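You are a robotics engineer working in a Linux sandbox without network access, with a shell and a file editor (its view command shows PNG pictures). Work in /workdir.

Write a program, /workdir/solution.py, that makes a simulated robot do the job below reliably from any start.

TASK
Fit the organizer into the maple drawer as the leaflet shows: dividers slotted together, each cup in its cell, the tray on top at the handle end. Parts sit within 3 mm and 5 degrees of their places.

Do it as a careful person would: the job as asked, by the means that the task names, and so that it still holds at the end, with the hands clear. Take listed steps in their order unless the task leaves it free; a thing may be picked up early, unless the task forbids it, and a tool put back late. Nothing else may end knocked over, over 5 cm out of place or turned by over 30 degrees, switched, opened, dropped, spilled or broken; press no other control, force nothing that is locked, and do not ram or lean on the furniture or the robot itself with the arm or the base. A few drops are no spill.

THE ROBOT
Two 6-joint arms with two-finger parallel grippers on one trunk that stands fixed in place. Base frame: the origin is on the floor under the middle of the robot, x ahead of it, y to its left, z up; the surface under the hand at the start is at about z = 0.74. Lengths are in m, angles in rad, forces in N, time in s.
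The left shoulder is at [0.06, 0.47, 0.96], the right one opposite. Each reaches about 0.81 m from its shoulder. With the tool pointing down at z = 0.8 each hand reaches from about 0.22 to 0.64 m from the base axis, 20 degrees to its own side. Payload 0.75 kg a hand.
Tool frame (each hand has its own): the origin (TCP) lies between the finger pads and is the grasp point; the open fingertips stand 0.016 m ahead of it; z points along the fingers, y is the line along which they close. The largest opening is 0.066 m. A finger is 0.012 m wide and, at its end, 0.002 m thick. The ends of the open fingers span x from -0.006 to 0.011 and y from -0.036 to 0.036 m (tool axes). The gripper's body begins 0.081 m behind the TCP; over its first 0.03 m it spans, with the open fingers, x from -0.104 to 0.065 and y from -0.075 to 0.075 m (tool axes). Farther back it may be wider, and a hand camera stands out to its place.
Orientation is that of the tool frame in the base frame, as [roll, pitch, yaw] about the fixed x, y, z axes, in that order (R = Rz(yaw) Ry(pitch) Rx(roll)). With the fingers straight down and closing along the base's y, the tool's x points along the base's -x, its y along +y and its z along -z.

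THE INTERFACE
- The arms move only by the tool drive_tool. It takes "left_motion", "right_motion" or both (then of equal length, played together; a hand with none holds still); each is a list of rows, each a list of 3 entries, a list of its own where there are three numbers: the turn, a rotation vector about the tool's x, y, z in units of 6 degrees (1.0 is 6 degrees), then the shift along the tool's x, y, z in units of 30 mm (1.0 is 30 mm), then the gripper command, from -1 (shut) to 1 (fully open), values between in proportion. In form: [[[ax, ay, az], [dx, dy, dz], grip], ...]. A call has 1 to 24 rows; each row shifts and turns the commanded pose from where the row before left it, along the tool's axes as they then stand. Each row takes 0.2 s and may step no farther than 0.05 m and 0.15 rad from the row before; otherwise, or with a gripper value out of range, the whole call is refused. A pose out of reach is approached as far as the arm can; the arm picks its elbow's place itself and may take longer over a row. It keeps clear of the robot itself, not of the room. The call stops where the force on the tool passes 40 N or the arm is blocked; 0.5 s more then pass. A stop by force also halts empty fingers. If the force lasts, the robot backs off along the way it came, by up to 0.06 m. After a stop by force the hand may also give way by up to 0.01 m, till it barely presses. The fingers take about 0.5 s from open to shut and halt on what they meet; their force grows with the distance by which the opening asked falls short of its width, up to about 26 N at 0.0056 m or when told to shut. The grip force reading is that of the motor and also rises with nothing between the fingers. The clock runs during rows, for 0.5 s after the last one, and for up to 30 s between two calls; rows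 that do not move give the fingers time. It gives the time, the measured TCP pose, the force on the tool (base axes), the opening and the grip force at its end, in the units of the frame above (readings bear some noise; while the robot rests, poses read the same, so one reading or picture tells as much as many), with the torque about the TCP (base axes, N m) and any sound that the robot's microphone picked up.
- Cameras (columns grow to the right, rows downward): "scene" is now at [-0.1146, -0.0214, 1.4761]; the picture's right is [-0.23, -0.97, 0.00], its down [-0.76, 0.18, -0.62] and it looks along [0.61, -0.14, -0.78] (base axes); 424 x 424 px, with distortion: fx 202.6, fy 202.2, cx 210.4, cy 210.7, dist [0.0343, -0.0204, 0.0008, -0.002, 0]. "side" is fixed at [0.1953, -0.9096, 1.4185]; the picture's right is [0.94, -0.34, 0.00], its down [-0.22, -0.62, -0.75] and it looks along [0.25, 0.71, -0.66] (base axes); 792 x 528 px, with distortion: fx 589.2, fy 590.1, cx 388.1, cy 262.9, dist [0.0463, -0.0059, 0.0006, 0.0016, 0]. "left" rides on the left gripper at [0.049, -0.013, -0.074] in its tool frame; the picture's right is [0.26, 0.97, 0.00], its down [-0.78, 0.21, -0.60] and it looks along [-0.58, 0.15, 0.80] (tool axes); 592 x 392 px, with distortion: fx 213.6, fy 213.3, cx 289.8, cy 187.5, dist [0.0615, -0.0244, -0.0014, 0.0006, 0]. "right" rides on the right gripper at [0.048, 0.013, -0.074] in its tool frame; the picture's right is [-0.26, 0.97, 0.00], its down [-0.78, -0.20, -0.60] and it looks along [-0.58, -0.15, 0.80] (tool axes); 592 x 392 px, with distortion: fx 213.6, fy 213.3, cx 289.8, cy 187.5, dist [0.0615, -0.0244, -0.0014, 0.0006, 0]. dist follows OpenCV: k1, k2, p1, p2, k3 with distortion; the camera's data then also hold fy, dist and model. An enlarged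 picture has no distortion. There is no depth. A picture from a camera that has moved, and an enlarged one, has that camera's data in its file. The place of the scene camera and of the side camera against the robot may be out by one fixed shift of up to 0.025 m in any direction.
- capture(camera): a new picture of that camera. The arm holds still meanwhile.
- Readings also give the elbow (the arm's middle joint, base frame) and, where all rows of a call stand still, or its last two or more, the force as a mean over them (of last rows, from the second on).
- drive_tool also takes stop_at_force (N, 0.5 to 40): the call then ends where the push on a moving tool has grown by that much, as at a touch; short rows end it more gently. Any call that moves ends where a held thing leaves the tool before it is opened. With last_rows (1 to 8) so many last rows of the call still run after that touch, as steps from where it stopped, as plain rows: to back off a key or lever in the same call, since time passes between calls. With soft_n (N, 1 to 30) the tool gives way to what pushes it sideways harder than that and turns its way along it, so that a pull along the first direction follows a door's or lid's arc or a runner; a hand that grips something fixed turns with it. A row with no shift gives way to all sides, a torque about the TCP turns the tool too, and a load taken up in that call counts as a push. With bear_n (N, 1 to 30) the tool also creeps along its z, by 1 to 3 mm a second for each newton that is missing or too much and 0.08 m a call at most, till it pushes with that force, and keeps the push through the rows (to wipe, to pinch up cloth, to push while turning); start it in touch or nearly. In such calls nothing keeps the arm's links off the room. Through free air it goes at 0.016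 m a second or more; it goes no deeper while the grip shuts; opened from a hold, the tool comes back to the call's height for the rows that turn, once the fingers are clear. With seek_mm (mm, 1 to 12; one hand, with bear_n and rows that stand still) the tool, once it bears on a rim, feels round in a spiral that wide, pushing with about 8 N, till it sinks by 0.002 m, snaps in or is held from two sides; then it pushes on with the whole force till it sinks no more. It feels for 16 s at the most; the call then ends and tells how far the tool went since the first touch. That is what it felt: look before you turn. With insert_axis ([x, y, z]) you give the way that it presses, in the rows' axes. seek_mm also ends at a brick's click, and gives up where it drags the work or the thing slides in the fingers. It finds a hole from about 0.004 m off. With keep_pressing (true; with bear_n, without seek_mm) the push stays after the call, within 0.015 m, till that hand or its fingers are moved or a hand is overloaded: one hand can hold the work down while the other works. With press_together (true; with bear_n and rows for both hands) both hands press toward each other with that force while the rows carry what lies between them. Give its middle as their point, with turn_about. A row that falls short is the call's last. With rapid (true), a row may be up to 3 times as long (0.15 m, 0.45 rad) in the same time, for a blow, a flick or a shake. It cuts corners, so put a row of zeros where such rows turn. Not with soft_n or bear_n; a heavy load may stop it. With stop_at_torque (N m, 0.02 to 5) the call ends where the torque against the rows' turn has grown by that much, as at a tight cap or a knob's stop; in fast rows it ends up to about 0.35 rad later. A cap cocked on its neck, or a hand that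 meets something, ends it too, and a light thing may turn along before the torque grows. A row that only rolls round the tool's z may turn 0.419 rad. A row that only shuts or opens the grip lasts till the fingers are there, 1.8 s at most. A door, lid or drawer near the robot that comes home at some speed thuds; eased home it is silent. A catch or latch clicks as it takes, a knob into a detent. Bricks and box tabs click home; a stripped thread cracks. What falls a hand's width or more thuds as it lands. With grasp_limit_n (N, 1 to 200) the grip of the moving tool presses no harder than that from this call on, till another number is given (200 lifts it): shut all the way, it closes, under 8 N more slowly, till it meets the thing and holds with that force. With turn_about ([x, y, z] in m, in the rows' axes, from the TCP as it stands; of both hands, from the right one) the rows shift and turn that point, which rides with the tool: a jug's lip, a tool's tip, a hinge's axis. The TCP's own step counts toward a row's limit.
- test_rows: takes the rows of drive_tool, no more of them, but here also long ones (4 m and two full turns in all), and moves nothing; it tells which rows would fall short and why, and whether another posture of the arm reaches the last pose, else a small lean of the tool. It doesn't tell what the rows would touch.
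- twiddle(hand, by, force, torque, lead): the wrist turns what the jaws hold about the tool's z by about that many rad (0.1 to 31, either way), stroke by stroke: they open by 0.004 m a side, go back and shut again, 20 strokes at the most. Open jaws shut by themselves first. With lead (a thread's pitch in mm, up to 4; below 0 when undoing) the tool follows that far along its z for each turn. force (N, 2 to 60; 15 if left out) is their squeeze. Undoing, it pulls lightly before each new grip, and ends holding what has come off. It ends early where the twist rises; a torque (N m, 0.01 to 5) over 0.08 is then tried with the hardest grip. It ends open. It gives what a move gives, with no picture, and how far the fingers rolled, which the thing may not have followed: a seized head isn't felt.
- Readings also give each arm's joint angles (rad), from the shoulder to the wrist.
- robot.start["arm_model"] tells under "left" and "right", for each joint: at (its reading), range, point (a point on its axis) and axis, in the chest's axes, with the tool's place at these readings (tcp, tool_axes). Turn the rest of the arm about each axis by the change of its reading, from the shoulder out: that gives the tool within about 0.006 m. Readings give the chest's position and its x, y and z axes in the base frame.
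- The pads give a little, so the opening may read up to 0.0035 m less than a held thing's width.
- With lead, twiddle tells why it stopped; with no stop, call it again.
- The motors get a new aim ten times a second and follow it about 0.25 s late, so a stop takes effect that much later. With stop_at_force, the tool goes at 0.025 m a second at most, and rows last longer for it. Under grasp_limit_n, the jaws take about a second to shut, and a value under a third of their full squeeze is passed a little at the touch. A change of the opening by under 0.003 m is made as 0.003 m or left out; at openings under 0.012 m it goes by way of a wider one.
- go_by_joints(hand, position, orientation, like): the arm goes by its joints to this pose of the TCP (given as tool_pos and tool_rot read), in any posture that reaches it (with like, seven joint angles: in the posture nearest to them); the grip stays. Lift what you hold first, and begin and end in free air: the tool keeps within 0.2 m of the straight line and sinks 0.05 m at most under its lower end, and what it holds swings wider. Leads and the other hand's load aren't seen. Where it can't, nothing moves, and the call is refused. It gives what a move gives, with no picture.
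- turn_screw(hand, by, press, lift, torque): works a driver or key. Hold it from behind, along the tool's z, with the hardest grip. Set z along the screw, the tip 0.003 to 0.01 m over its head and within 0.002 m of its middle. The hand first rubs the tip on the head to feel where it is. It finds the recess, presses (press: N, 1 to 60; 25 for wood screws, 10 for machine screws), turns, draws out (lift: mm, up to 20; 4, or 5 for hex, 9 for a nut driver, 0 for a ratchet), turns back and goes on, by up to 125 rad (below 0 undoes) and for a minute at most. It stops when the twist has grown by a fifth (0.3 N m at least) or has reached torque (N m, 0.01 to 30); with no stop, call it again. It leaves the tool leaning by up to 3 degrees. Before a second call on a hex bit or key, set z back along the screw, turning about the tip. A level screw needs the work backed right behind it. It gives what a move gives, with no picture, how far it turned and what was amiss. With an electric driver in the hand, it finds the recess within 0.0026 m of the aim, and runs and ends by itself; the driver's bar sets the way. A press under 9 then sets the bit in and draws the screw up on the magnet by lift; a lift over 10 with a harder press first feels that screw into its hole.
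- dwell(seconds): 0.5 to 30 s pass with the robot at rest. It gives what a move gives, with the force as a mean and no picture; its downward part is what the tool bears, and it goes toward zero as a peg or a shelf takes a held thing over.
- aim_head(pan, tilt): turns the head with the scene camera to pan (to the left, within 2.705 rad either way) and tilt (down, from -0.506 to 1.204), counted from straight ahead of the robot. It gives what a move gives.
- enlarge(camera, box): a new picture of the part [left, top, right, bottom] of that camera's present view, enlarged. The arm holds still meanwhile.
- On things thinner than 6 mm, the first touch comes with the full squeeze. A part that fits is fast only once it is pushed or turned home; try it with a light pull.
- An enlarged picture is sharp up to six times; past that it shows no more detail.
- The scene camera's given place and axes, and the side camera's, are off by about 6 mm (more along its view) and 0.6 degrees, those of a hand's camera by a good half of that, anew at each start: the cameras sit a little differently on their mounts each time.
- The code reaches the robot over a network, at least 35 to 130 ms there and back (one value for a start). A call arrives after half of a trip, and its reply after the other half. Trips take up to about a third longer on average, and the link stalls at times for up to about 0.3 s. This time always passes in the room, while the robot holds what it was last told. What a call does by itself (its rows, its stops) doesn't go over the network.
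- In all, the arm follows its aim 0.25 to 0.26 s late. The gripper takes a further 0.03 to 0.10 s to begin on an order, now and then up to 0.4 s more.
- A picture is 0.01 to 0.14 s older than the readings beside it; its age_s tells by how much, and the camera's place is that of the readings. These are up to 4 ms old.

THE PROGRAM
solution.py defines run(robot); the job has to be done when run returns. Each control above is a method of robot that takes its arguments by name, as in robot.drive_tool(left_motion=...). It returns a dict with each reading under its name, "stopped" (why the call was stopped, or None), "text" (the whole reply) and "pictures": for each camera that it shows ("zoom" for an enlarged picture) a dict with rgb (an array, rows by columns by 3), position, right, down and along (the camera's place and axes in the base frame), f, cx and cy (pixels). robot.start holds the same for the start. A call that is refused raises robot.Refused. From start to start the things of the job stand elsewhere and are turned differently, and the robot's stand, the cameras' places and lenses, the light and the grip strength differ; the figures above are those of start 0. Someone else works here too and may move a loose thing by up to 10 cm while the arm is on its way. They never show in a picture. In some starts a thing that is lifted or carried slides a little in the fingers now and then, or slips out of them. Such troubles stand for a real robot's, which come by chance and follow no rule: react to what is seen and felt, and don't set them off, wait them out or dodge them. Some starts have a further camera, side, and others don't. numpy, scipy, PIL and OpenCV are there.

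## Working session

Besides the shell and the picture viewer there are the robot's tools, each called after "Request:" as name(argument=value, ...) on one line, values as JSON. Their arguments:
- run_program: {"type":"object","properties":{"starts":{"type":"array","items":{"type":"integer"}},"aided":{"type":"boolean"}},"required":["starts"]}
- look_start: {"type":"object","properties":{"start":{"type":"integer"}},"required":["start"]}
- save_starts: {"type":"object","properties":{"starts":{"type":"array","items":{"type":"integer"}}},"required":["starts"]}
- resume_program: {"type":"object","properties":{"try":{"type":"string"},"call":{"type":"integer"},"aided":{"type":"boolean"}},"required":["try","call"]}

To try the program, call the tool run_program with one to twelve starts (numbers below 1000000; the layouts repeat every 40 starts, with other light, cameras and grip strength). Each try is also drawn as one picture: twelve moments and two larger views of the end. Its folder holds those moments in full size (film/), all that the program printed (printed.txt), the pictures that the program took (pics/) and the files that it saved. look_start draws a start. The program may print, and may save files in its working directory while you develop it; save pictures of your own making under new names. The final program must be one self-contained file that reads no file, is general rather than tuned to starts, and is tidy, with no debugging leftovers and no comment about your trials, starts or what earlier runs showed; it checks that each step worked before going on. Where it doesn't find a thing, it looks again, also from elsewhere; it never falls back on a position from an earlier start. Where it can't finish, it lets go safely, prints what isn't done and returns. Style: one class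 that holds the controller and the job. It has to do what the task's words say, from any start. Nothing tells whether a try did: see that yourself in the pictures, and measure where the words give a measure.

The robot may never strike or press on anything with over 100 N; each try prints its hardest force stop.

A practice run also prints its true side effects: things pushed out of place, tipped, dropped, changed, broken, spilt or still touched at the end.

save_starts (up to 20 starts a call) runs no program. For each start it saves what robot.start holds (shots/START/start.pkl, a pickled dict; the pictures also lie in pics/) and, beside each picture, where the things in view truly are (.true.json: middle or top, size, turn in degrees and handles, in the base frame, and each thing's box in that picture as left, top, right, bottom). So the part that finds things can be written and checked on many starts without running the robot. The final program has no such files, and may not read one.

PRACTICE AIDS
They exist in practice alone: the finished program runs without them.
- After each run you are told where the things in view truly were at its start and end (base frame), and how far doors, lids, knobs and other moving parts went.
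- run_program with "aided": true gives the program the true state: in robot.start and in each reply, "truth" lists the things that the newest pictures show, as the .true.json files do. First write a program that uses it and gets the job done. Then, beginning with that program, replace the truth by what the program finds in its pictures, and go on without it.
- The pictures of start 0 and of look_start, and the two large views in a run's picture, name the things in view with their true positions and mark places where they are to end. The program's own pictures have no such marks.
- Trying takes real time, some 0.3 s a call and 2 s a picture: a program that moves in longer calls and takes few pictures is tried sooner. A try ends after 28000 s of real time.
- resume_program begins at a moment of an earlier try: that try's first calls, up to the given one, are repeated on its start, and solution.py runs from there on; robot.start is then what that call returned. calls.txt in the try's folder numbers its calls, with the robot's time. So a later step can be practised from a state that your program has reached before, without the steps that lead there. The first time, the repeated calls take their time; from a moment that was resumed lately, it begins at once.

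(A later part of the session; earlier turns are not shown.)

```bash
cd /workdir; sed -n 1,330p src/e_job.py
```

```text
    # ------------------------------------------------------------ finding the things

    def rest(self, name, pose, way):
        """The lowest pose, on a line up from this one, at which a part is in nothing else."""
        poses = np.array([frame(rise * way / way[2]) @ pose for rise in np.arange(0, 0.11, 0.002)])
        return poses[np.argmin(self.overlap(name, poses) > MM)]

    def sightings(self, name, view):
        """Bunches of poses at which a lost thing may be, the likeliest first; each with whether it has fallen,
        and the share of its edges that ends the search."""
        kind, last = self.kind[name], self.pose(name)
        group = [(shape, inv(last) @ pose) for shape, pose in self.bodies([name, *self.riders(name)])]
        handled = name in PLAN and not np.allclose(last, frame(TABLE_MIDDLE))
        if handled and np.linalg.norm(self.miss(name)[:2]) < 0.05:
            yield [self.nearest_place(name)], False, SURE
        for turn in (0, 0.26, -0.26) if kind in DIVIDERS else ():
            below = [levelled(last) @ flat(0, aside * MM, TABLE_Z - last[2, 3], turn) for aside in (0, -15, 15, -30, 30)]
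            yield [self.rest(name, pose @ attitude, UP) for attitude in attitudes(kind, True) for pose in below], True, CONFIRMED
        for fallen in (False, True) if handled or name in PLAN and self.attempt else (False,):
            above = overhead(view, self.bodies(self.known()), SHAPES[kind].material[0], fallen)
            area, found = STANDS.get(kind, WORK_AREA), []
            if handled:
                reach = 0.085 * (2 if kind in DIVIDERS else self.attempt + 1)
                area = (last[:2, 3:] + [-reach, reach]).clip(area[:, :1], area[:, 1:])
            for attitude in attitudes(kind, fallen):
                turns = np.arange(0, 360 / (1 if fallen else SYMMETRY[kind]), 10 if kind in CUPS else 3) * DEG
                placed = [(shape, attitude @ pose) for shape, pose in group]
                found += [(score, pose @ attitude) for score, pose in scan(above, placed, area, turns)]
            for poses in spots(found):
                poses = [self.rest(name, pose, view.pose[:3, 3] - pose[:3, 3]) if fallen else pose for pose in poses]
                yield poses, fallen, FOUND if name in STANDS else SURE

    def locate(self, name, view):
        """Searches a view for a lost thing, and takes the likeliest places under a closer look with every camera."""
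        names, best = [name, *self.riders(name)], (FOUND, None)
        for poses, fallen, enough in self.sightings(name, view):
            self.attend(poses[0][:3, 3])
            before, middle = self.estimate(), frame(SHAPES[self.kind[name]].corners.mean(0))
            doubt = spread([25, 25, 0.3], [0.05, 0.05, 3]) if name in STANDS else spread(8, 9) if fallen else spread(5, 6)
            guesses = [partial(self.set, name, None, pose, doubt, pose @ middle) for pose in poses]
            points = np.vstack([apply(pose @ inv(self.pose(name)), self.corners(*names)) for pose in poses])
            share = self.weigh(self.close_ups(points), names, guesses, 30 if fallen else 14)[name]
            if share > enough:
                self.lost.remove(name)
                return
            best = max(best, (share, self.pose(name)), key=lambda entry: entry[0])
            self.restore(before)
        if best[1] is not None:
            self.set(name, None, best[1], spread(3, 3))
            self.lost.remove(name)

    def survey(self, *wanted):
        """Looks for the lost things; for the wanted ones also with the hands' cameras."""
        for camera in self.eyes:
            if self.lost & set(wanted):
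                self.attend(np.mean([self.pose(name)[:3, 3] for name in self.lost & set(wanted)], 0))
                view = self.view(camera, self.panorama() if camera == "scene" else self.shoot(camera))
                for name in self.kind:
                    if name in self.lost and (name in wanted or camera == "scene" and len(self.eyes) > 1):
                        self.locate(name, view)
        if self.lost & set(wanted):
            raise RuntimeError("no sight of the " + " or the ".join(self.lost & set(wanted)))

    def calibrate(self, hand):
        """Looks at the drawer from several postures, which shows the errors of the joints and of the camera."""
        side, centre = 1 if hand == "left" else -1, self.pose("drawer")[:3, 3]
        stay = partial(self.loosen, "drawer", np.zeros(6))
        self.attend(centre)
        shares = [self.weigh({hand: self.shoot(hand)}, ["drawer"], [stay])["drawer"]]
        for x, y, z, roll in ((0.34, 0.28, 1.04, 1.7), (0.50, 0.22, 1.04, 0.0), (0.45, 0.04, 1.0, 0.9), (0.32, 0.05, 1.0, -2.0)):
            posture = self.joints(hand, pointing((x, side * y - 0.06, z), centre))
            posture[5] = -side * roll
            if np.isfinite(strain(self.chain[hand], posture)):
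                self.travel(hand, posture)
                shares.append(self.weigh({hand: self.shoot(hand)}, ["drawer"], [stay])["drawer"])
        self.retire(hand)
        if sorted(shares)[1] < FOUND:
            self.forget("drawer")
            raise RuntimeError("the hand's camera doesn't see the drawer where it should")
        self.eyes.append(hand)

    def prepare(self):
        """Finds the drawer, and sets the cameras right by it."""
        if self.eyes == ["scene"]:
            self.robot.aim_head(pan=-0.12 + 0.2 * np.sin(2 * self.attempt), tilt=0.85)
            self.set("scene camera", None, camera_pose(self.shoot("scene")), spread(15, 0.5))
        self.survey("drawer")
        if self.eyes == ["scene"]:
            behind = self.corners("drawer")
            self.keep_out[2:] = [block((behind[:, 0].max() + 0.07, 2), behind[:, 1].mean() + np.array([-0.3, 0.3]), (0, 1.02))]
        for hand in HANDS:
            if hand not in self.eyes:
                self.calibrate(hand)

    # ------------------------------------------------------------ planning

    def rate(self, name, hand, pose, grasps, spare=0.0, height=CARRY):
        """What each grasp would cost this hand with the part at this pose, and on the way straight up to a height."""
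        tools = pose @ grasps.pose
        stops = np.array([tools, tools @ BACK_OFF, lifted(tools, TABLE_Z + height - pose[2, 3])])
        cost = strain(self.chain[hand], self.joints(hand, stops)).mean(0)
        for opening in set(grasps.opening):
            chosen = np.isfinite(cost) & (grasps.opening == opening)
            points, room = gripper_points(hand, opening)
            gap = (distance(apply(tools[chosen], points), self.obstacles(name), 0.014) - room).min(1) + spare
            cost[chosen] += np.where(gap > 0, (np.maximum(6 * MM - gap, 0) / (4 * MM)) ** 2, np.inf)
        return cost

    def puts(self, name, hand, grasps, spare=0.0):
        """For each grasp, the cost of the best way to put the part in, and the pose at which it is let go."""
        kind, place = PLAN[name]
        places, costs = [], []
        # Where the hand can't go all the way, the part is let slide down the rest.
        for short, extra in ((0, 0), (0.022, 8))[:1 if kind == "tray" else 2]:
            if np.min(costs, initial=np.inf) > extra - 4:
                for pose in alike(kind, lifted(place, short)):
                    places.append(pose)
                    costs.append(self.rate(name, hand, self.pose("drawer") @ pose, grasps, spare) + extra)
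        return np.min(costs, 0) + grasps.cost, np.array(places)[np.argmin(costs, 0)]

    def meeting(self, name, holds):
        """The easiest pose in the air at which both hands can hold the part ({hand: tool in the part's frame})."""
        left, right = (apply(holds[hand] @ inv(self.chain[hand].tool), self.chain[hand].points[4]) for hand in HANDS)
        across = Rotation.align_vectors([[0, 1, 0]], [left - right])[0].as_matrix()
        turns = Rotation.from_euler("yxz", list(product(range(0, 360, 15), (-20, 0, 20), (-40, -20, 0, 20, 40))), degrees=True)
        poses = np.array([frame(-turn @ (left + right) / 2, turn) for turn in turns.as_matrix() @ across])
        places = np.array([frame(place) for place in product((0.3, 0.38), (-0.08, 0, 0.08), (1.05, 1.12, 1.19))])
        poses = (places[:, None] @ poses).reshape(-1, 4, 4)
        corners = apply(poses, SHAPES[self.kind[name]].corners)
        poses = poses[(corners[..., 2].min(1) > TABLE_Z + CARRY + 0.03) & (np.abs(corners[..., 0] - 0.4).max(1) < 0.18)]
        cost = 5 * (poses[:, 2, 3] - TABLE_Z - CARRY)
        for hand, hold in holds.items():
            cost += strain(self.chain[hand], self.joints(hand, np.array([poses @ hold, poses @ hold @ BACK_OFF]))).mean(0)
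            cost += 1 + (poses @ hold)[:, 2, 2]
        return (cost.min(), poses[cost.argmin()]) if len(cost) else (np.inf, None)

    def exchange(self, name, giver, firsts, first_costs, second_costs, best):
        """The cheapest hand-over from one of the giver's grasps to one of the other hand's, if it beats the best plan so far."""
        hand, seconds = PARTNER[giver], self.grasps[self.kind[name]]
        if first_costs.min() + second_costs.min() + HAND_OVER_COST >= best.cost:
            return best
        mine = cheapest(first_costs, 400, best.cost - HAND_OVER_COST - second_costs.min())
        count = 60 if len(mine) > 1 and self.kind[name] not in CUPS else 400
        theirs = cheapest(second_costs, count, best.cost - HAND_OVER_COST - first_costs.min())
        costs = crowding(hand, pick(seconds, theirs), pick(firsts, mine)) + second_costs[theirs, None] + first_costs[mine]
        pairs = [(row[j] + HAND_OVER_COST, mine[j], k) for k, row in zip(theirs, costs) for j in cheapest(row, 3)]
        for cost, j, k in sorted(pairs)[:12]:
            if cost < best.cost:
                more, pose = self.meeting(name, {giver: firsts.pose[j], hand: seconds.pose[k]})
                cost += 0.5 * more
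                if cost < best.cost:
                    best = Record(cost=cost, hand=giver, grasp=pick(firsts, j), second=pick(seconds, k), meeting=pose)
        return best

    def plan(self, name):
        """Chooses the hand and grasp that take a part to its place, with hand-overs on the way if that is better."""
        grasps, holder = self.grasps[self.kind[name]], self.parent[name]
        if holder in HANDS:
            starts = {holder: (self.holding(holder), np.zeros(1))}
        else:
            # Each new attempt favours other grasps.
            whim = np.random.default_rng(self.attempt).exponential(2 * self.attempt, len(grasps.cost))
            for height in (CARRY, 0.04):
                starts = {hand: (grasps, self.rate(name, hand, self.pose(name), grasps, height=height) + whim) for hand in HANDS}
                if any(np.isfinite(picks.min()) for _, picks in starts.values()):
                    break
        best, puts = Record(cost=np.inf), cache(lambda hand: self.puts(name, hand, grasps))

        def onward(hand, hand_overs):
            """The cost from each grasp of this hand to the end, with so many hand-overs still to come."""
            if not hand_overs:
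                return puts(hand)[0]
            later = onward(PARTNER[hand], hand_overs - 1)
            few = cheapest(later, 12)
            costs = crowding(PARTNER[hand], pick(grasps, few), grasps) + later[few, None]
            return costs.min(0, initial=np.inf) + grasps.cost + 3 * HAND_OVER_COST

        for hand, (own, picks) in starts.items():
            costs, places = self.puts(name, hand, own, 2 * MM) if hand == holder else puts(hand)
            costs = costs + SETBACK_COST * self.setbacks * (hand == holder)
            k = np.argmin(picks + costs)
            if picks[k] + costs[k] < best.cost:
                best = Record(cost=picks[k] + costs[k], hand=hand, grasp=pick(own, k), place=places[k], meeting=None)
            k = np.argmin(picks + own.cost)
            if holder is None and self.kind[name] in CUPS and picks[k] + own.cost[k] + costs.min() + RELAY_COST < best.cost:
                best = Record(cost=picks[k] + own.cost[k] + costs.min() + RELAY_COST, hand=hand, grasp=pick(own, k), relay=True)
        for more, (giver, (own, picks)) in product(range(3), starts.items()):
            picks = picks + 0.5 * own.cost + 2 * (giver == holder)
            if picks.min() + HAND_OVER_COST * (1 + 3 * more) < best.cost:
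                best = self.exchange(name, giver, own, picks, onward(PARTNER[giver], more), best)
        if not np.isfinite(best.cost):
            if holder in HANDS:
                self.set_down(name)
            elif self.kind[name] in DIVIDERS and abs(self.pose(name)[2, 2]) < 0.95:
                with suppress(RuntimeError):
                    self.shove(name)
            elif distance(self.corners(name), self.keep_out[2:], 0.05).min() < 0.05:
                # The part stands by the room that is kept for the leaflet, which must then be farther back.
                self.keep_out[2][0].low[0, 0] += 0.04
            if self.parent[name] is None:
                self.forget(name)
            raise RuntimeError("no way to carry it")
        return best

    # ------------------------------------------------------------ handling

    def holding(self, hand):
        """The grasp that a hand has, as it truly turned out."""
        hold = inv(self.local[self.riders(hand)[0]])
        return Record(pose=hold[None], opening=np.array([self.grip[hand].opening]), cost=np.zeros(1))

    def slip(self, name, doubt, slide=0.0, swing=0.0):
        """Supposes that a part has slid along its length and swung between the fingers, give or take `doubt` (mm)."""
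        pads = self.pose(self.parent[name]) @ frame(FINGERTIP / 2)
        pose = pads @ frame(axes=rot([0, swing, 0])) @ inv(pads) @ self.pose(name) @ frame(np.eye(3)[int(name == "tray")] * slide)
        self.local[name] = inv(self.pose(self.parent[name])) @ pose
        self.loosen(name, spread([doubt, 0.15, doubt], [0.3, 1.2 * doubt, 0.2]), pads)

    def confirm(self, name):
        """Makes sure that a part is still where it is taken to be, or else follows it. Gives how far it has moved."""
        parent, before = self.parent[name], self.pose(name)
        if parent in HANDS:
            self.watch(name)
        else:
            names = [parent, *self.riders(parent)] if parent else [name]
            moves = spread([15, 15, 4], [3, 3, 7]) if names[0] in PLAN else spread([15, 15, 0], [0, 0, 7])
            axes = frame(self.pose(names[0])[:3, 3])
            shares = self.look(names, [partial(self.loosen, names[0], share * moves, axes) for share in (0.02, 1)])
            self.require(shares, {name: FAINT, names[0]: FAINT if self.kind[names[0]] in DIVIDERS else CONFIRMED})
        return offset(before, self.pose(name))

    def require(self, shares, least):
        """Gives up a thing of which the pictures show too little."""
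        for name in sorted(least, key=least.get, reverse=True):
            if shares[name] < least[name]:
                self.forget(name)
                raise RuntimeError(f"the {name} isn't where it was")

    def grasp(self, name, hand, grasp):
        """Closes a hand on a part, wherever that is."""
        self.jaws(hand, grasp.opening)
        self.travel(hand, self.joints(hand, self.pose(name) @ grasp.pose @ BACK_OFF))
        for back, tolerance in ((0.03, (2, 4)), (0.0, (1.3, 2.5)), (0.0, (2, 4))):
            if np.linalg.norm(self.confirm(name) / spread(12, 10)) > 1:
                raise RuntimeError("it has moved")
            goal = self.pose(name) @ grasp.pose @ frame((0, 0, -back))
            self.steer(hand, goal, apply(self.pose(hand), FINGERTIP[None]), tolerance, 3)
        self.jaws(hand, 0.0)
        if self.width[hand] < EMPTY or abs(self.width[hand] - grasp.width) > 4 * MM:
            self.jaws(hand, grasp.opening)
            if self.parent[name] is None:
                self.forget(name)
            raise RuntimeError("the fingers didn't close on it")
        # The fingers bring the part to their middle and square it up.
        seen = offset(np.eye(4), inv(self.pose(hand)) @ self.pose(name) @ grasp.pose) * [1, 0, 1, 0, 1, 0]
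        pose = self.pose(hand) @ nudge(np.eye(4), seen) @ inv(grasp.pose)
        self.set(name, hand, pose, spread([1, 0.5, 1], [1.8, 1.5, 1]), self.pose(hand) @ frame(FINGERTIP))
        self.grip[hand], self.setbacks = grasp, 0

    def hand_over(self, name, plan):
        giver = plan.hand
        self.travel(giver, self.joints(giver, plan.meeting @ inv(self.local[name])))
        self.watch(name)
        self.grasp(name, PARTNER[giver], plan.second)
        self.jaws(giver, self.grip[giver].opening)
        self.retire(giver)

    def watch(self, name, *others):
        """Measures how a part lies in the hand."""
        names, before = [name, *others], self.estimate()
        guesses = [partial(self.slip, name, doubt) for doubt in (1.5, 10)]
        shares = self.look(names, guesses)
        if min(shares.values()) < CONFIRMED:
            faint = self.estimate() if shares[name] > FAINT else before
            self.restore(before)
            if self.search_hand(name) > max(CONFIRMED, shares[name] + 0.15):
                shares = self.look(names, guesses)
            else:
                self.restore(faint)
        self.require(shares, dict.fromkeys(others, CONFIRMED))
        if shares[name] < FAINT:
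            raise RuntimeError("it isn't seen in the hand")

    def search_hand(self, name):
        """Looks for a part all round the fingers that hold it. Gives the share of its edges that is seen."""
        fingers = self.pose(self.parent[name])[:3, 3]
        radius = np.linalg.norm(self.corners(name) - fingers, axis=1).max()
        pictures = self.close_ups(fingers + radius * np.vstack([np.eye(3), -np.eye(3)]))
        slips = product((0, -0.03, 0.03), sorted(np.linspace(-2.1, 2.1, 15), key=abs))
        return self.weigh(pictures, [name], [partial(self.slip, name, 8, *slip) for slip in slips])[name]

    def display(self, hand):
        """Holds a part up where it touches nothing however it hangs, and turns a new side to the cameras at each attempt."""
        spot = np.array([0.42, 0.14 if hand == "left" else -0.26, 1.06])
        posture = self.joints(hand, pointing(spot, TABLE_MIDDLE))
        posture[5] = 1.5 * np.sin(2 * self.attempt)
        self.attend(spot - 0.15 * UP, [PARTNER[hand]])
        self.lift(hand, 2 * CARRY)
        self.travel(hand, posture)

    def foot(self, name):
        """The height in the drawer of the highest corner of a part's underside."""
        return apply(inv(self.pose("drawer")), self.corners(name)[::2])[:, 2].max()

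    def tool(self, name, place, height, twist=np.zeros(6)):
        """The tool's pose that has a held part over its place at this height, nudged by a twist in the drawer's axes."""
        return self.pose("drawer") @ nudge(lifted(place, height - place[2, 3]), twist) @ inv(self.local[name])

    def guided(self, name, place, height, aside=0.0):
        """As `tool`, but a part that reaches from wall to wall is left where the walls keep it along its length."""
        length = place[:3, int(name == "tray")] * (self.kind[name] not in CUPS)
        along = np.clip((inv(self.pose("drawer")) @ self.pose(name) - place)[:3, 3] @ length, -2.5 * MM, 2.5 * MM)
        return self.tool(name, place, height, np.r_[along * length + aside * place[:3, 1], 0, 0, 0])

    def enter(self, name, place, height):
        """Takes a part that just fits between two walls past their tops: one end first, and that against its wall."""
        hand, ends = self.parent[name], SHAPES[self.kind[name]].corners.max()
        lead = np.array([-1.0, 0, 0] if self.kind[name] == "long" else [0, 1.0, 0])
        pitch = np.cross(UP, lead) * 0.008 / ends
        self.steer(hand, self.tool(name, place, 0.088, np.r_[-0.005 * lead, pitch]), self.corners(name), (2, 3), 3)
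        self.move(hand, self.tool(name, place, 0.069, np.r_[-0.005 * lead, pitch]))
        for level, shift, tilt in ((0.069, 0.003, 1), (height, 0.003, 0), (height, 0, 0)):
            self.move(hand, self.tool(name, place, level, np.r_[shift * lead, tilt * pitch]), 0.04, free=False)

    def feel(self, name, place, top, bottom):
        """Lowers a part while swaying it sideways, so that it finds the gap that it has missed."""
        hand, shares = self.parent[name], np.linspace(0, 1, 37)[1:]
        heights = np.interp(shares, [0, 0.1, 0.9, 1], [top, LINER_TOP + 2 * MM, LINER_TOP - 7 * MM, bottom])
        sways = np.interp(shares, [0, 0.2, 0.8, 1], [2, 3, 3, 1]) * MM * np.sin(8 * np.pi * shares)
```

```bash
cd /workdir; sed -n 330,580p src/e_job.py
```

```text
        sways = np.interp(shares, [0, 0.2, 0.8, 1], [2, 3, 3, 1]) * MM * np.sin(8 * np.pi * shares)
        poses = np.array([self.guided(name, place, *row) for row in zip(heights, sways)])
        self.follow(hand, self.joints(hand, poses), free=False)

    def put(self, name, place):
        """Lowers a held part into its place. Where it catches on the walls or the liner, it is raised and aimed anew."""
        hand, cup = self.parent[name], self.kind[name] in CUPS
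        heights = np.maximum((CARRY, LINER_TOP + 0.009, LINER_TOP - 0.012), place[2, 3])[:2 if name == "tray" else 3]
        self.attend(apply(self.pose("drawer"), place[:3, 3] + 0.06 * UP), [PARTNER[hand]])
        self.travel(hand, self.joints(hand, self.tool(name, place, CARRY)))
        self.watch(name, "drawer")
        stage, misses = 0, 0
        while stage < len(heights) - 1:
            if np.isinf(self.rate(name, hand, self.pose("drawer") @ place, self.holding(hand), 3 * MM, place[2, 3])[0]):
                raise RuntimeError("as it now lies in the fingers, the hand can't take it all the way")
            if not stage and not cup:
                self.enter(name, place, heights[1])
            else:
                self.steer(hand, self.guided(name, place, heights[stage]), self.corners(name), (1.2 if cup else 0.9, 3), 6)
                if stage and misses:
                    self.feel(name, place, *heights[1:])
                else:
                    self.move(hand, self.guided(name, place, heights[stage + 1]), 0.04, free=not stage)
            self.watch(name, "drawer")
            if self.foot(name) < heights[stage + 1] + 0.009:
                stage += 1
                continue
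            misses += 1
            if misses > 3:
                raise RuntimeError("it keeps catching")
            self.move(hand, self.tool(name, place, heights[stage]), free=False)
            self.watch(name, "drawer")
        with suppress(RuntimeError):
            (self.slide_down if self.kind[name] in DIVIDERS else self.centre)(name, place)
        if self.parent[name] == hand:
            self.let_go(name, "drawer")

    def slide_down(self, name, place):
        """Lowers a divider in its slots, step by step; where it binds, it goes no further."""
        for height in place[2, 3] + np.array([20, 10, 0]) * MM:
            if height < self.foot(name) - 2 * MM:
                self.move(self.parent[name], self.guided(name, place, height), 0.03, free=False)
                self.watch(name, "drawer")
                if self.foot(name) > height + 5 * MM:
                    break

    def centre(self, name, place):
        """Brings a cup or the tray just over the middle of its place."""
        hand = self.parent[name]
        for height in place[2, 3] + np.array([8, 1.5, 0.8]) * MM:
            if self.foot(name) > height + 4 * MM:
                self.move(hand, self.guided(name, place, height), 0.03, free=False)
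            self.watch(name, "drawer")
            if self.foot(name) > height + 8 * MM:
                break
            self.steer(hand, self.guided(name, place, height), self.corners(name), (0.9, 2), 8)

    def let_go(self, name, parent):
        hand = self.parent[name]
        self.set(name, parent, self.pose(name), spread(1.5, 1.5))
        self.jaws(hand, self.grip[hand].opening)
        self.retire(hand)

    def poke(self, name, spots, *pushes):
        """Sets the shut fingertips on a divider, at one of these spots in its frame, and pushes them on from there."""
        level = levelled(self.pose(name))
        touches = make_touches(apply(inv(level) @ self.pose(name), spots))
        costs = {hand: self.rate(name, hand, level, touches) + touches.cost for hand in HANDS}
        hand = min(HANDS, key=lambda hand: costs[hand].min())
        if not np.isfinite(costs[hand].min()):
            raise RuntimeError("no way to touch it")
        goal = level @ touches.pose[costs[hand].argmin()]
        self.jaws(hand, 0.0)
        self.travel(hand, self.joints(hand, lifted(goal, 0.06)))
        self.steer(hand, lifted(goal, 0.012), apply(self.pose(hand), FINGERTIP[None]), (1, 3))
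        with suppress(RuntimeError):
            for push in pushes:
                self.move(hand, frame(push) @ goal, 0.02, free=False)
        self.move(hand, lifted(self.pose(hand), 0.06))
        self.retire(hand)

    def press(self, name):
        """Presses a divider that sticks in its slots down at its higher end."""
        end = np.sign(self.pose(name)[2, 0]) * SHAPES[self.kind[name]].corners.max()
        depth = self.foot(name) - PLAN[name][1][2, 3]
        self.poke(name, [(share * end, 0, 0.04) for share in (0.8, 0.6, 0.4)], -(depth + 0.012) * UP)

    def shove(self, name):
        """Slides a fallen divider away from what it lies against, with the fingertips in one of its slots."""
        points = apply(self.pose(name), SHAPES[self.kind[name]].points[::8])
        ways = np.array(list(product((-0.035, 0.035), (-0.03, 0.03), [0]))) @ levelled(self.pose(name))[:3, :3].T
        room = distance(points + ways[:, None], self.bodies(self.known(name))).mean(1)
        slot = (CROSS_SLOTS[0], 0, 26) if self.kind[name] == "long" else (LONG_SLOTS[0], 0, 14)
        sink = (np.ptp(points[:, 2]) / 2 + 4 * MM) * UP
        self.poke(name, np.array([slot]) * MM, -4 * MM * UP, ways[np.argmax(room - 0.02 * ways[:, 0])] - sink)

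    def drag(self):
        """Draws the drawer a little nearer by the wall that faces the robot, if there is room for that."""
        self.attend(self.pose("drawer")[:3, 3])
        self.confirm("drawer")
        pose, grasps = self.pose("drawer"), self.grasps["drawer"]
        inside = "drawer", *self.riders("drawer")
        room = distance(apply(DRAG @ pose, SHAPES["drawer"].points[::8]) + 0.004 * UP, self.obstacles(*inside)).min()
        x, y, _ = ((pose @ grasps.pose)[:, :3, 3] - self.corners("drawer").mean(0)).T
        costs = {hand: self.rate("drawer", hand, pose, grasps) + (y / 0.03) ** 2 + 20 * x + grasps.cost for hand in HANDS}
        hand = min(HANDS, key=lambda hand: costs[hand].min())
        if room > 5 * MM and np.isfinite(costs[hand].min()):
            self.grasp("drawer", hand, pick(grasps, costs[hand].argmin()))
            with suppress(RuntimeError):
                self.move(hand, DRAG @ self.pose(hand), 0.03, free=False)
            self.dragged = True
            self.forget("drawer")
            self.jaws(hand, self.grip[hand].opening)
            self.move(hand, self.pose(hand) @ BACK_OFF)
            self.survey("drawer")

    def set_down(self, name):
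        """Stands a held part on the nearest free spot of the table or, if the hand can't, leaves it there as it is held."""
        hand, shape = self.parent[name], SHAPES[self.kind[name]]
        self.lift(hand)
        held = frame(axes=self.pose(name)[:3, :3])
        for attitude in (np.eye(4), lifted(held, -apply(held, shape.corners)[:, 2].min())):
            grid = product((0.38, 0.46, 0.54), np.arange(-0.6, 0.5, 0.05), np.arange(8) * np.pi / 4)
            places = [flat(x, y, TABLE_Z + 3 * MM, yaw) @ attitude for x, y, yaw in grid]
            for place in sorted(places, key=lambda place: np.linalg.norm(offset(self.pose(name), place) / spread(100, 60))):
                free = distance(apply(place, shape.points[::8]) + 0.03 * UP, self.obstacles(name)).min() > 0.02
                if free and self.rate(name, hand, place, self.holding(hand))[0] < 6:
                    self.travel(hand, self.joints(hand, lifted(place, CARRY) @ inv(self.local[name])))
                    self.move(hand, place @ inv(self.local[name]), 0.05, free=False)
                    self.let_go(name, None)
                    return

    # ------------------------------------------------------------ the job

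    def nearest_place(self, name):
        """Of the poses in which a part looks right, the one that it is nearest to."""
        places = self.pose("drawer") @ alike(*PLAN[name])
        return min(places, key=lambda place: np.linalg.norm(offset(place, self.pose(name))[3:]))

    def miss(self, name):
        return offset(self.nearest_place(name), self.pose(name))

    def over_place(self, name):
        """Whether a part is in the drawer and true to its place, height apart. A divider's slots see to the last millimetres."""
        miss = self.miss(name)
        return (self.parent[name] == "drawer" and abs(miss[5]) < 4 * DEG
                and np.linalg.norm(miss[:2]) < (7 if self.kind[name] in DIVIDERS else 2.4) * MM)

    def seated(self, name):
        return self.over_place(name) and self.miss(name)[2] < 2 * MM and self.foot(name) < PLAN[name][1][2, 3] + 5 * MM

    def stuck(self, name):
        """Whether a divider is in its slots, but not down."""
        return self.kind[name] in DIVIDERS and self.over_place(name) and self.foot(name) < LINER_TOP - 3 * MM

    def inspect(self, *names):
        """Measures with every camera how parts sit in the drawer."""
        self.attend(self.corners(*names).mean(0))
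        pictures = self.close_ups(self.corners("drawer"))
        for name in names:
            place = self.nearest_place(name)
            play, stuck = spread([2.5, 2.5, 0.6], [0.3, 0.3, 2.5]), spread([4, 4, 12], 5)
            if self.kind[name] in DIVIDERS:
                play, stuck = spread([0.4, 0.4, 1.5], [1, 0.5, 0.15]), spread([1, 0.5, 12], [1.5, 4, 0.2])
            guesses = [partial(self.set, name, "drawer", place, play), partial(self.loosen, name, play),
                       partial(self.set, name, "drawer", lifted(place, 0.015), stuck)]
            self.require(self.weigh(pictures, [name, "drawer"], guesses), {"drawer": CONFIRMED, name: CONFIRMED})
            if self.kind[name] in DIVIDERS and self.seated(name):
                self.set(name, "drawer", place, play / 2)

    def take(self, name):
        """Picks a part up. Where it or its place is at the end of the reach, that is first brought nearer."""
        grasps = self.grasps[self.kind[name]]
        if not self.dragged and all(self.puts(name, hand, grasps)[0].min() > 4 for hand in HANDS):
            self.drag()
        self.attend(self.pose(name)[:3, 3])
        self.confirm(name)
        plan = self.plan(name)
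        self.grasp(name, plan.hand, plan.grasp)
        if hasattr(plan, "relay"):
            self.set_down(name)

    def install(self, name):
        """Takes a part from wherever it is to its place."""
        self.survey("drawer", name, self.parent[name])
        if self.parent[name] is None and np.linalg.norm(self.miss(name)[:2]) < 0.01:
            self.set(name, "drawer", self.pose(name), spread(1, 1))
        elif self.stuck(name) and self.attempt % 3:
            self.press(name)
        else:
            if self.parent[name] in HANDS:
                self.setbacks += 1
                self.display(self.parent[name])
            for _ in range(2):
                if self.parent[name] not in HANDS:
                    self.take(name)
            for _ in range(4 * (self.parent[name] in HANDS)):
                self.lift(self.parent[name])
                self.watch(name)
                plan = self.plan(name)
                if plan.meeting is None:
                    self.put(name, plan.place)
                    break
                self.hand_over(name, plan)
        if self.parent[name] == "drawer":
            self.inspect(name)

    def unlocked(self):
        """The parts that can still move; a cross divider that is down locks the long ones under it."""
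        return [name for name in PLAN if self.kind[name] != "long" or not self.seated("first cross divider")]

    def undone(self):
        return [name for name in self.unlocked() if not self.seated(name)]

    def work(self):
        tries, checked = Counter(), False
        while not checked:
            name = "drawer" if len(self.eyes) < 3 else next(iter(self.undone()), "last look")
            self.attempt = tries[name]
            tries[name] += 1
            if self.attempt == TRIES:
                break
            try:
                if name == "drawer":
                    self.prepare()
                elif name in PLAN:
                    self.install(name)
                else:
                    self.survey("drawer")
                    self.inspect(*self.unlocked())
                    checked = not self.undone()
            except (RuntimeError, self.robot.Refused) as trouble:
                print(f"{name}: {trouble}")
                for hand in HANDS:
                    with suppress(RuntimeError):
                        if not self.riders(hand):
                            self.retire(hand)
        for hand in HANDS:
            with suppress(RuntimeError):
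                for name in self.riders(hand):
                    self.set_down(name)
                self.retire(hand)
        print("Not done: " + ", ".join(self.undone()) if self.undone() else "Every part is in its place.")


def run(robot):
    Fitter(robot).work()
```

```bash
cd /workdir; cat src/d_robot.py
```

```text
# ---------------------------------------------------------------- the robot at work

# A joint stops short of its aim, and droops, by about this much (rad); the second row is per metre of reach.
FRICTION = np.array([[5.0, 2.0, 7.5, 2.3, 2.0, 6.5], [0, 27.0, 0, 0, 0, 0]]) * 1e-3
DROOP = np.array([[0, 0, 6.0, 0, 0, 0], [0, 50.0, 0, 0, 0, 0]]) * 1e-3
JOINT_ERROR = np.array([0.03, 0.025, 0.035, 0.06, 0.05, 0.04])
PLAY = spread(0.4, 0.17)
EMPTY = 1.2 * MM
BACK_OFF = frame((0, 0, -0.06))
CARRY = 0.125  # heights over the table
LINER_TOP = 0.048
HAND_OVER_COST, RELAY_COST, SETBACK_COST = 3.0, 5.0, 3.0
DRAG = frame((-0.033, 0, 0))
TRIES = 8
WATCH_FROM = {"left": (0.34, 0.32, 1.10), "right": (0.34, -0.46, 1.10)}
TABLE_MIDDLE = (0.5, -0.08, TABLE_Z)


class Fitter:
    """Estimates where everything is, drives the arms, and does the job.

    A step that doesn't work out raises RuntimeError; `work` then tries again from what it sees."""

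    def __init__(self, robot):
        self.robot = robot
        start = robot.start
        self.lens = start["pictures"]
        self.kind = {"drawer": "drawer", "rack": "rack", **{name: kind for name, (kind, _) in PLAN.items()}}
        self.grasps = {kind: make_grasps(kind) for kind in SHAPES if kind != "rack"}
        self.chain = {hand: make_chain(start["arm_model"][hand], np.array(start["chest position"])) for hand in HANDS}
        self.angles, self.width, self.grip, self.aim, self.trim, self.doubt = {}, {}, {}, {}, {}, {}
        self.opening = dict.fromkeys(HANDS, FULL_OPENING)
        self.note(start)
        nodes = ["scene camera", *self.kind] + [hand + part for hand in HANDS for part in ("", " joints", " camera")]
        self.slot = {name: slice(6 * k, 6 * k + 6) for k, name in enumerate(nodes)}
        self.covariance = np.zeros((6 * len(nodes),) * 2)
        self.parent, self.local, self.slack, self.mount = {}, {}, {}, {}
        for hand in HANDS:
            self.slack[hand], self.trim[hand], self.doubt[hand] = np.zeros(6), np.zeros((2, 6)), np.eye(18) * 0.003 ** 2
            self.reckon_aim(hand)
            self.mount[hand] = inv(forward(self.chain[hand], self.angles[hand])) @ camera_pose(self.lens[hand])
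            self.set(hand, hand + " joints", self.pose(hand + " joints"), PLAY)
            self.set(hand + " camera", hand, self.pose(hand) @ self.mount[hand], spread(2.5, 0.25))
            self.covariance[self.slot[hand + " joints"], self.slot[hand + " joints"]] = np.diag(JOINT_ERROR ** 2)
        self.lost = {"drawer", "rack", "white cup", "blue cup", "tray"}
        for name in self.lost:
            self.set(name, None, frame(TABLE_MIDDLE), np.zeros(6))
        for name, slot in zip(PLAN, (21, 63, -63, -21)):
            self.set(name, "rack", self.pose("rack") @ flat(0, slot * MM, 6 * MM), spread([2, 0.4, 0.2], [1.2, 0.1, 0.3]))
        self.keep_out = [block((-1, 2), (-2, 2), (0, TABLE_Z - 2 * MM)), block((-1, 0.185), (-2, 2), (0, 0.84))]
        self.eyes, self.focus, self.dragged = ["scene"], TABLE_MIDDLE, False
        self.attempt = self.setbacks = 0  # the failures so far with the present part, and with the present grasp

    # ------------------------------------------------------------ the estimate: a tree of poses

    def pose(self, name):
        if name is None:
            return np.eye(4)
        if name.endswith(" joints"):
            hand = name.split()[0]
            return forward(self.chain[hand], self.angles[hand] + self.slack[hand])
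        return self.pose(self.parent[name]) @ self.local[name]

    def influence(self, name):
        """How the errors of the state move a node, as twists about the base frame's origin."""
        if name is None:
            return np.zeros((6, len(self.covariance)))
        result = self.influence(self.parent.get(name))
        if name.endswith(" joints"):
            hand = name.split()[0]
            result[:, self.slot[name]] = screws(self.chain[hand], self.angles[hand] + self.slack[hand])
        else:
            result[:, self.slot[name]] = adjoint(self.pose(name))
        return result

    def set(self, name, parent, pose, deviations, about=None):
        """Starts a node afresh at a pose, riding on a parent."""
        self.parent[name], self.local[name] = parent, inv(self.pose(parent)) @ pose
        self.covariance[self.slot[name]] = self.covariance[:, self.slot[name]] = 0
        self.loosen(name, deviations, about)

    def loosen(self, name, deviations, about=None):
        """Allows that a node has moved, along and about the axes of the given pose or its own."""
        root = np.diag(deviations) if about is None else adjoint(inv(self.pose(name)) @ about) * deviations
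        self.covariance[self.slot[name], self.slot[name]] += root @ root.T

    def correct(self, change):
        for name, slot in self.slot.items():
            if name in self.local:
                self.local[name] = self.local[name] @ nudge(np.eye(4), change[slot])
            elif name.endswith(" joints"):
                self.slack[name.split()[0]] += change[slot]

    def estimate(self):
        return deepcopy({key: vars(self)[key] for key in ("parent", "local", "slack", "covariance")})

    def restore(self, estimate):
        vars(self).update(deepcopy(estimate))

    def forget(self, name):
        self.set(name, None, self.pose(name), np.zeros(6))
        self.lost.add(name)

    def known(self, *but):
        return [name for name in self.kind if name not in but and not {name, self.parent[name]} & self.lost]

    def riders(self, parent):
        return [name for name in PLAN if self.parent[name] == parent]

    def bodies(self, names):
        return [(SHAPES[self.kind[name]], self.pose(name)) for name in names]

    def corners(self, *names):
        return np.vstack([apply(pose, shape.corners) for shape, pose in self.bodies(names)])

    def overlap(self, name, poses):
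        """How deep a thing would reach into the table or into the other things, at one pose or at each of several."""
        shape, skin = SHAPES[self.kind[name]], 2.5 * MM
        core = (shape.points - skin * shape.faces.sum(1))[::3]
        return skin - distance(apply(poses, core), self.keep_out[:1] + self.bodies(self.known(name)), skin).min(-1)

    def possible(self, name):
        """Whether a held part lies between the finger pads, and a lost thing in nothing else."""
        hand = self.parent[name]
        if hand in HANDS:
            pads = apply(self.pose(hand), FINGERTIP / 2 + np.outer((-0.5, 0.5), (0, self.width[hand], 0)))
            return distance(pads, self.bodies([name])).max() < 0.015
        return name not in self.lost or self.overlap(name, self.pose(name)) < 3.5 * MM

    # ------------------------------------------------------------ looking

    def whole_view(self, camera):
        lens = self.lens[camera]
        return Record(pose=self.pose(camera + " camera"), f=lens["f"], centre=np.array([lens["cx"], lens["cy"]]),
                      size=np.array(lens["rgb"].shape[1::-1]))

    def shoot(self, camera, box=None):
        """A picture, or an enlarged part of one."""
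        if box is None:
            picture = self.robot.capture(camera=camera)["pictures"][camera]
        else:
            picture = self.robot.enlarge(camera=camera, box=np.round(box).astype(int).tolist())["pictures"]["zoom"]
        if camera in HANDS:
            self.angles[camera] = inverse(self.chain[camera], camera_pose(picture) @ inv(self.mount[camera]))
        return picture

    def close_ups(self, points):
        """Pictures enlarged to the given points, from every camera that faces them."""
        pictures = {}
        for camera in self.eyes:
            whole = self.whole_view(camera)
            pixels = project(whole, points)[0].clip(0, whole.size)
            if np.ptp(pixels, axis=0).min() > 4:
                half = np.clip(((np.ptp(pixels, axis=0) + 12) / whole.size).max(), 1 / 6, 1) * whole.size / 2
                middle = np.clip((pixels.min(0) + pixels.max(0)) / 2, half, whole.size - half)
                pictures[camera] = self.shoot(camera, np.r_[middle - half, middle + half])
        return pictures

    def panorama(self):
        """The whole work area, enlarged."""
        whole = self.whole_view("scene")
        middles = project(whole, [(0.5, y, TABLE_Z + 0.02) for y in (0.3, -0.08, -0.45)])[0].round().clip(64, whole.size - 64)
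        return stitch([self.shoot("scene", np.r_[middle - 64, middle + 64]) for middle in middles])

    def view(self, camera, picture):
        """The picture, seen from where the camera truly is, with the robot's own parts struck out."""
        view = make_view(picture)
        view.pose = self.pose(camera + " camera")
        ball = 0.045 * np.vstack([np.eye(3), -np.eye(3)])
        for hand in HANDS:
            pieces = [apply(self.pose(hand), piece) for piece in gripper(hand, self.width[hand])]
            if hand == camera:
                pieces = pieces[:2 * len(FINGER)]
            else:
                arm = np.split(limbs(self.chain[hand], self.angles[hand]), 2)
                pieces += [(limb[:, None] + ball).reshape(-1, 3) for limb in arm]
            for piece in pieces:
                pixels, depth = project(view, piece)
                if (depth > 0.008).any():
                    hull = cv2.convexHull(pixels[depth > 0.008].clip(-9000, 9000).astype(np.int32))
                    cv2.fillConvexPoly(view.free, hull, 0)
                    cv2.polylines(view.free, [hull], True, 0, 1 + int(2 * MM * view.f / max(depth.max(), 0.1)))
        return view

    def measure(self, views, names, reach):
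        """Corrects the estimate by the views of some cameras, and gives the match."""
        for last in (False, False, True):
            for camera, view in views.items():
                view.pose = self.pose(camera + " camera")
            slope = np.vstack([adjoint(frame(-self.pose(name)[:3, 3]))
                               @ (self.influence(name) - self.influence(camera + " camera"))
                               for camera in views for name in names])
            values, vectors = np.linalg.eigh(slope @ self.covariance @ slope.T)
            gain = self.covariance @ slope.T @ vectors[:, values > 1e-10] / np.sqrt(values[values > 1e-10])
            root = (slope @ gain).reshape(len(views), len(names), 6, -1)
            found = fit(list(views.values()), self.bodies([*names, *self.known(*names)]), root, reach)
            if found is None:
                return Record(merit=0, share=np.zeros(root.shape[:2]), count=np.zeros(root.shape[:2]))
            self.correct(gain @ found.state)
            if last or np.abs(root @ found.state / spread(12, 1.5)).max() < 1:
                self.covariance -= gain @ (np.eye(gain.shape[1]) - np.linalg.inv(found.information)) @ gain.T
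                self.covariance = (self.covariance + self.covariance.T) / 2
                return found
            reach = 3

    def weigh(self, pictures, names, guesses, reach=40):
        """Tries guesses about the first of these things on pictures, and keeps the first that no later one clearly beats.

        Gives for each thing the share of its edges that the pictures show."""
        views = {camera: self.view(camera, picture) for camera, picture in pictures.items()}
        start, best = self.estimate(), None
        for jostled in (False, True):
            for guess in guesses:
                self.restore(start)
                guess()
                if jostled:
                    self.loosen("drawer", spread([6, 6, 0], [0, 0, 1.5]))
                    for hand in HANDS:
                        self.loosen(hand, spread(2, 0.7))
                found = self.measure(views, names, reach)
                found.merit -= 200 * (not self.possible(names[0]))
                if best is None or found.merit > best.merit + 0.01 * abs(best.merit) + 5:
                    best, best.estimate = found, self.estimate()
            if "drawer" in self.lost or not ((best.share < SURE) & (best.count > 50) & (np.array(names) == "drawer")).any():
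                break
        self.restore(best.estimate)
        for camera, view in views.items():
            view.pose = self.pose(camera + " camera")
        weights, name = np.minimum(best.count, 50), names[0]
        shares = dict(zip(names, (best.share * weights).sum(0) / (weights.sum(0) + 2)))
        if self.kind[name] in DIVIDERS and shares[name] > CONFIRMED:
            self.orient(name, views.values())
        if not self.possible(name) or self.kind[name] in CUPS and self.wrong_colour(name, views.values()):
            shares[name] = 0.0
        return shares

    def orient(self, name, views):
        """A divider's outline is the same either way round and either way up; only its slots tell which it is."""
        poses, votes = self.pose(name) @ HALF_TURNS, np.array([4.0, 0, 0, 0])
        for view in views:
            votes += [slots_shown(view, (SHAPES[self.kind[name]], pose), self.bodies(self.known(name))) for pose in poses]
        if votes.argmax():
            self.set(name, self.parent[name], poses[votes.argmax()], spread(3, 2))
            if name not in self.lost:
                raise RuntimeError(f"the {name} is the other way round")

    def wrong_colour(self, name, views):
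        """The cups have the same outline; only their colour tells them apart."""
        seen = [ratio for view in views for ratio in blueness(view, *self.bodies([name]), self.bodies(self.known(name)))]
        return len(seen) > 10 and (np.percentile(seen, 80) > 0.3) != (self.kind[name] == "blue")

    def look(self, names, guesses):
        return self.weigh(self.close_ups(self.corners(*names)), names, guesses)

    # ------------------------------------------------------------ moving

    def note(self, reply):
        for hand in HANDS:
            turn = Rotation.from_euler("xyz", reply[hand + "_tool_rot"]).as_matrix()
            self.angles[hand] = inverse(self.chain[hand], frame(reply[hand + "_tool_pos"], turn))
            self.width[hand] = reply[hand + "_grip_width"]

    def joints(self, hand, poses):
        """The joint readings at which the tool is truly at these poses."""
        return inverse(self.chain[hand], poses @ inv(self.local[hand])) - self.slack[hand]

    def command(self, hand, postures, ways):
        """The poses to command so that joints which come these ways (-1 to 1) stop in these postures."""
        points = limbs(self.chain[hand], postures)
        reach = np.linalg.norm(points[..., -1, :2] - points[..., 0, :2], axis=-1, keepdims=True)
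        droop, friction = (table[0] + reach * table[1] + trim for table, trim in zip((DROOP, FRICTION), self.trim[hand]))
        return forward(self.chain[hand], postures - droop + ways * np.maximum(friction, 0))

    def reckon_aim(self, hand):
        """Takes the commanded pose, which no reading gives, to be about where the arm rests."""
        self.aim[hand] = self.command(hand, self.angles[hand], 0)
        root = adjoint(frame(self.aim[hand][:3, 3])) * spread(6, 1)
        self.doubt[hand][:6] = self.doubt[hand][:, :6] = 0
        self.doubt[hand][:6, :6] = root @ root.T

    def learn(self, hand, goal, way, travel):
        """Corrects the reckoned aim, the droop and the friction by how far from its goal the arm has stopped."""
        doubt = self.doubt[hand]
        doubt += np.diag(np.repeat([0, 0.003, 0.0012], 6) ** 2) * (0.05 + min(travel / 0.5, 1))
        slope = np.c_[np.linalg.pinv(screws(self.chain[hand], goal)), np.eye(6), -np.diag(way)]
        noise = np.diag((0.0025 + 0.02 * (1 - np.abs(way))) ** 2)
        gain = doubt @ slope.T @ np.linalg.inv(slope @ doubt @ slope.T + noise)
        change = (gain @ (self.angles[hand] - goal)).reshape(3, 6)
        doubt -= gain @ slope @ doubt
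        self.aim[hand] = nudge(np.eye(4), change[0]) @ self.aim[hand]
        self.trim[hand] += change[1:]

    def drive(self, hand, aims):
        """Plays commanded poses as rows."""
        rows, before, grip = [], self.angles[hand], 2 * self.opening[hand] / FULL_OPENING - 1
        for aim in aims:
            step = offset(np.eye(4), inv(self.aim[hand]) @ aim)
            count = int(max(np.linalg.norm(step[:3]) / 0.045, np.linalg.norm(step[3:]) / 0.14)) + 1
            for k in range(count):
                shift = rot(-step[3:] * k / count) @ step[:3] / count
                rows.append([(step[3:] / count / (6 * DEG)).tolist(), (shift / 0.03).tolist(), grip])
            self.aim[hand] = aim
        for first in range(0, len(rows), 24):
            reply = self.robot.drive_tool(**{hand + "_motion": rows[first:first + 24]})
            self.note(reply)
            trouble = reply["stopped"] or ("out of reach" in reply["text"] and "the arm fell short")
            if trouble:
                self.reckon_aim(hand)
                break
        # The part of the arm's error that the joint offsets don't explain changes as the arm moves.
        kept, slot = np.exp(-0.03 - np.abs(self.angles[hand] - before).max() / 0.3), self.slot[hand]
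        self.local[hand] = nudge(np.eye(4), kept * offset(np.eye(4), self.local[hand]))
        self.covariance[slot] *= kept
        self.covariance[:, slot] *= kept
        self.loosen(hand, PLAY * np.sqrt(1 - kept ** 2))
        for name in PLAN:
            if self.parent[name] in HANDS and self.width[self.parent[name]] < self.grip[self.parent[name]].width / 3:
                self.forget(name)
                trouble = "it slipped out of the fingers"
        if trouble:
            raise RuntimeError(trouble)

    def follow(self, hand, postures, free=True):
        """Leads the joints through postures, one to a row; learns from the result if nothing is touched."""
        steps = np.diff(np.vstack([self.angles[hand], postures]), axis=0)
        travel = np.abs(steps).max(1, keepdims=True) + 1e-9
        ways = np.clip(steps / travel * travel.sum() / 1.2e-3, -1, 1)
        aims = self.command(hand, postures, ways)
        self.drive(hand, [*aims, aims[-1], aims[-1]])
        if free:
            moved = np.abs(steps[-3:].sum(0)) > 1.2e-3
            self.learn(hand, postures[-1], ways[-1] * moved, travel.sum())
        else:
            self.loosen("drawer", spread([1.2, 1.2, 0], [0, 0, 0.3]))

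    def move(self, hand, goal, speed=0.07, free=True):
        """Takes the tool straight to a pose."""
        start = self.pose(hand)
        twist = offset(start, goal)
        count = int(max(np.linalg.norm(twist[:3]), 0.2 * np.linalg.norm(twist[3:])) / speed / 0.2) + 2
        self.follow(hand, self.joints(hand, np.array([nudge(start, twist * share) for share in eased(count)])), free)

    def steer(self, hand, goal, points, tolerance, tries=5):
        """Moves till points that ride with the tool are within a tolerance (mm, level and upright) of where the goal has them."""
        points = apply(inv(self.pose(hand)), points)
        for _ in range(tries):
            miss = (apply(goal, points) - apply(self.pose(hand), points)) / MM
            if np.linalg.norm(miss / np.repeat(tolerance, (2, 1)), axis=1).max() < 1:
                break
            self.move(hand, goal)

    def jaws(self, hand, opening):
        if opening != self.opening[hand]:
            self.opening[hand] = opening
            self.drive(hand, [self.aim[hand]] * 2)

    def obstacles(self, *but):
        return self.keep_out + self.bodies(self.known(*but))

    def cloud(self, hand):
        """Points on the gripper and on what it holds, in the tool's frame."""
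        parts = [apply(self.local[name], SHAPES[self.kind[name]].points[::8]) for name in self.riders(hand)]
        return np.vstack([gripper_points(hand, self.width[hand])[0], *parts])

    def clearance(self, hand, postures):
        """The least distance of the arm from everything else in each posture, up to 3 cm."""
        other = PARTNER[hand]
        points = apply(forward(self.chain[hand], postures + self.slack[hand]), self.cloud(hand))
        gap = distance(points, self.obstacles(*self.riders(hand))).min(-1)
        for theirs, room in ((apply(self.pose(other), self.cloud(other)), 0.0),
                             (limbs(self.chain[other], self.angles[other]), 0.06)):
            tree = cKDTree(theirs)
            for mine, own in ((points, 0.0), (limbs(self.chain[hand], postures), 0.06)):
                gap = np.minimum(gap, tree.query(mine, distance_upper_bound=0.03 + room + own)[0].min(-1) - room - own)
        return gap

    def travel(self, hand, goal):
        """Goes to a posture by a way that keeps clear of everything."""
        start, chain, shares = self.angles[hand], self.chain[hand], np.linspace(0, 1, 25)
        ends = self.clearance(hand, np.array([start, goal]))
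        need = np.minimum(0.025, np.interp(shares, [0, 0.15, 0.85, 1], [ends[0] - MM, 0.025, 0.025, ends[1] - MM]))
        random = np.random.default_rng(0)
        routes = [np.linspace(start, goal, 4)]
        # Detours go upward or toward the robot, either all along the way or before and after it.
        for size, way, lead in product(np.linspace(0.04, 0.33, 30), ((-0.3, 0, 1), (-1, 0, 0.3)), (1 / 3, 0)):
            twist = size * (np.r_[way, 0, 0, 0] + random.normal(size=6) * spread(300, 50))
            pulls = [inverse(chain, nudge(forward(chain, start + share * (goal - start)), twist)) for share in (lead, 1 - lead)]
            routes.append(np.array([start, *pulls, goal]))
        best = -np.inf, None
        for route in routes:
            path = curve(route, shares)
            if np.isfinite(strain(chain, path[3:-3])).all():
                best = max(best, ((self.clearance(hand, path) - need).min(), route), key=lambda entry: entry[0])
                if best[0] >= 0:
                    break
        if best[0] < -0.018:
            raise RuntimeError("no free way for the arm")
        length = np.abs(np.diff(curve(best[1], shares), axis=0) * [1.3, 1.3, 1.3, 1, 1, 0.7]).max(1).sum()
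        self.follow(hand, curve(best[1], eased(int(length / (0.085 if self.riders(hand) else 0.11)) + 3)))

    def retire(self, hand):
        """Takes a hand away from the work, to where its camera watches the point of interest."""
        rolls = np.linspace(-1.5, 1.5, 7)
        poses = np.array([pointing(WATCH_FROM[hand], self.focus, roll) for roll in rolls]) @ frame(axes=rot([0, 0.22, 0]))
        postures = inverse(self.chain[hand], poses)
        posture = postures[np.argmin(strain(self.chain[hand], postures) + 0.1 * rolls ** 2)]
        if np.abs(self.angles[hand] - posture).max() > 0.12:
            if self.riders(hand):
                self.lift(hand)
            elif self.pose(hand)[2, 3] < TABLE_Z + CARRY or self.clearance(hand, self.angles[hand][None])[0] < 0.02:
                self.move(hand, self.pose(hand) @ BACK_OFF)
            self.travel(hand, posture)
        if not self.riders(hand):
            self.jaws(hand, FULL_OPENING)

    def attend(self, point, hands=HANDS):
        self.focus = point
        for hand in hands:
            self.retire(hand)

    def lift(self, hand, height=CARRY):
        """Raises what a hand holds clear of everything on the table, or as far as the arm reaches."""
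        for rise in np.arange(TABLE_Z + height - self.corners(*self.riders(hand))[:, 2].min(), 0.01, -0.01):
            goal = lifted(self.pose(hand), rise)
            if self.joints(hand, goal)[2] > BENT - 0.1:
                self.move(hand, goal)
                break
```

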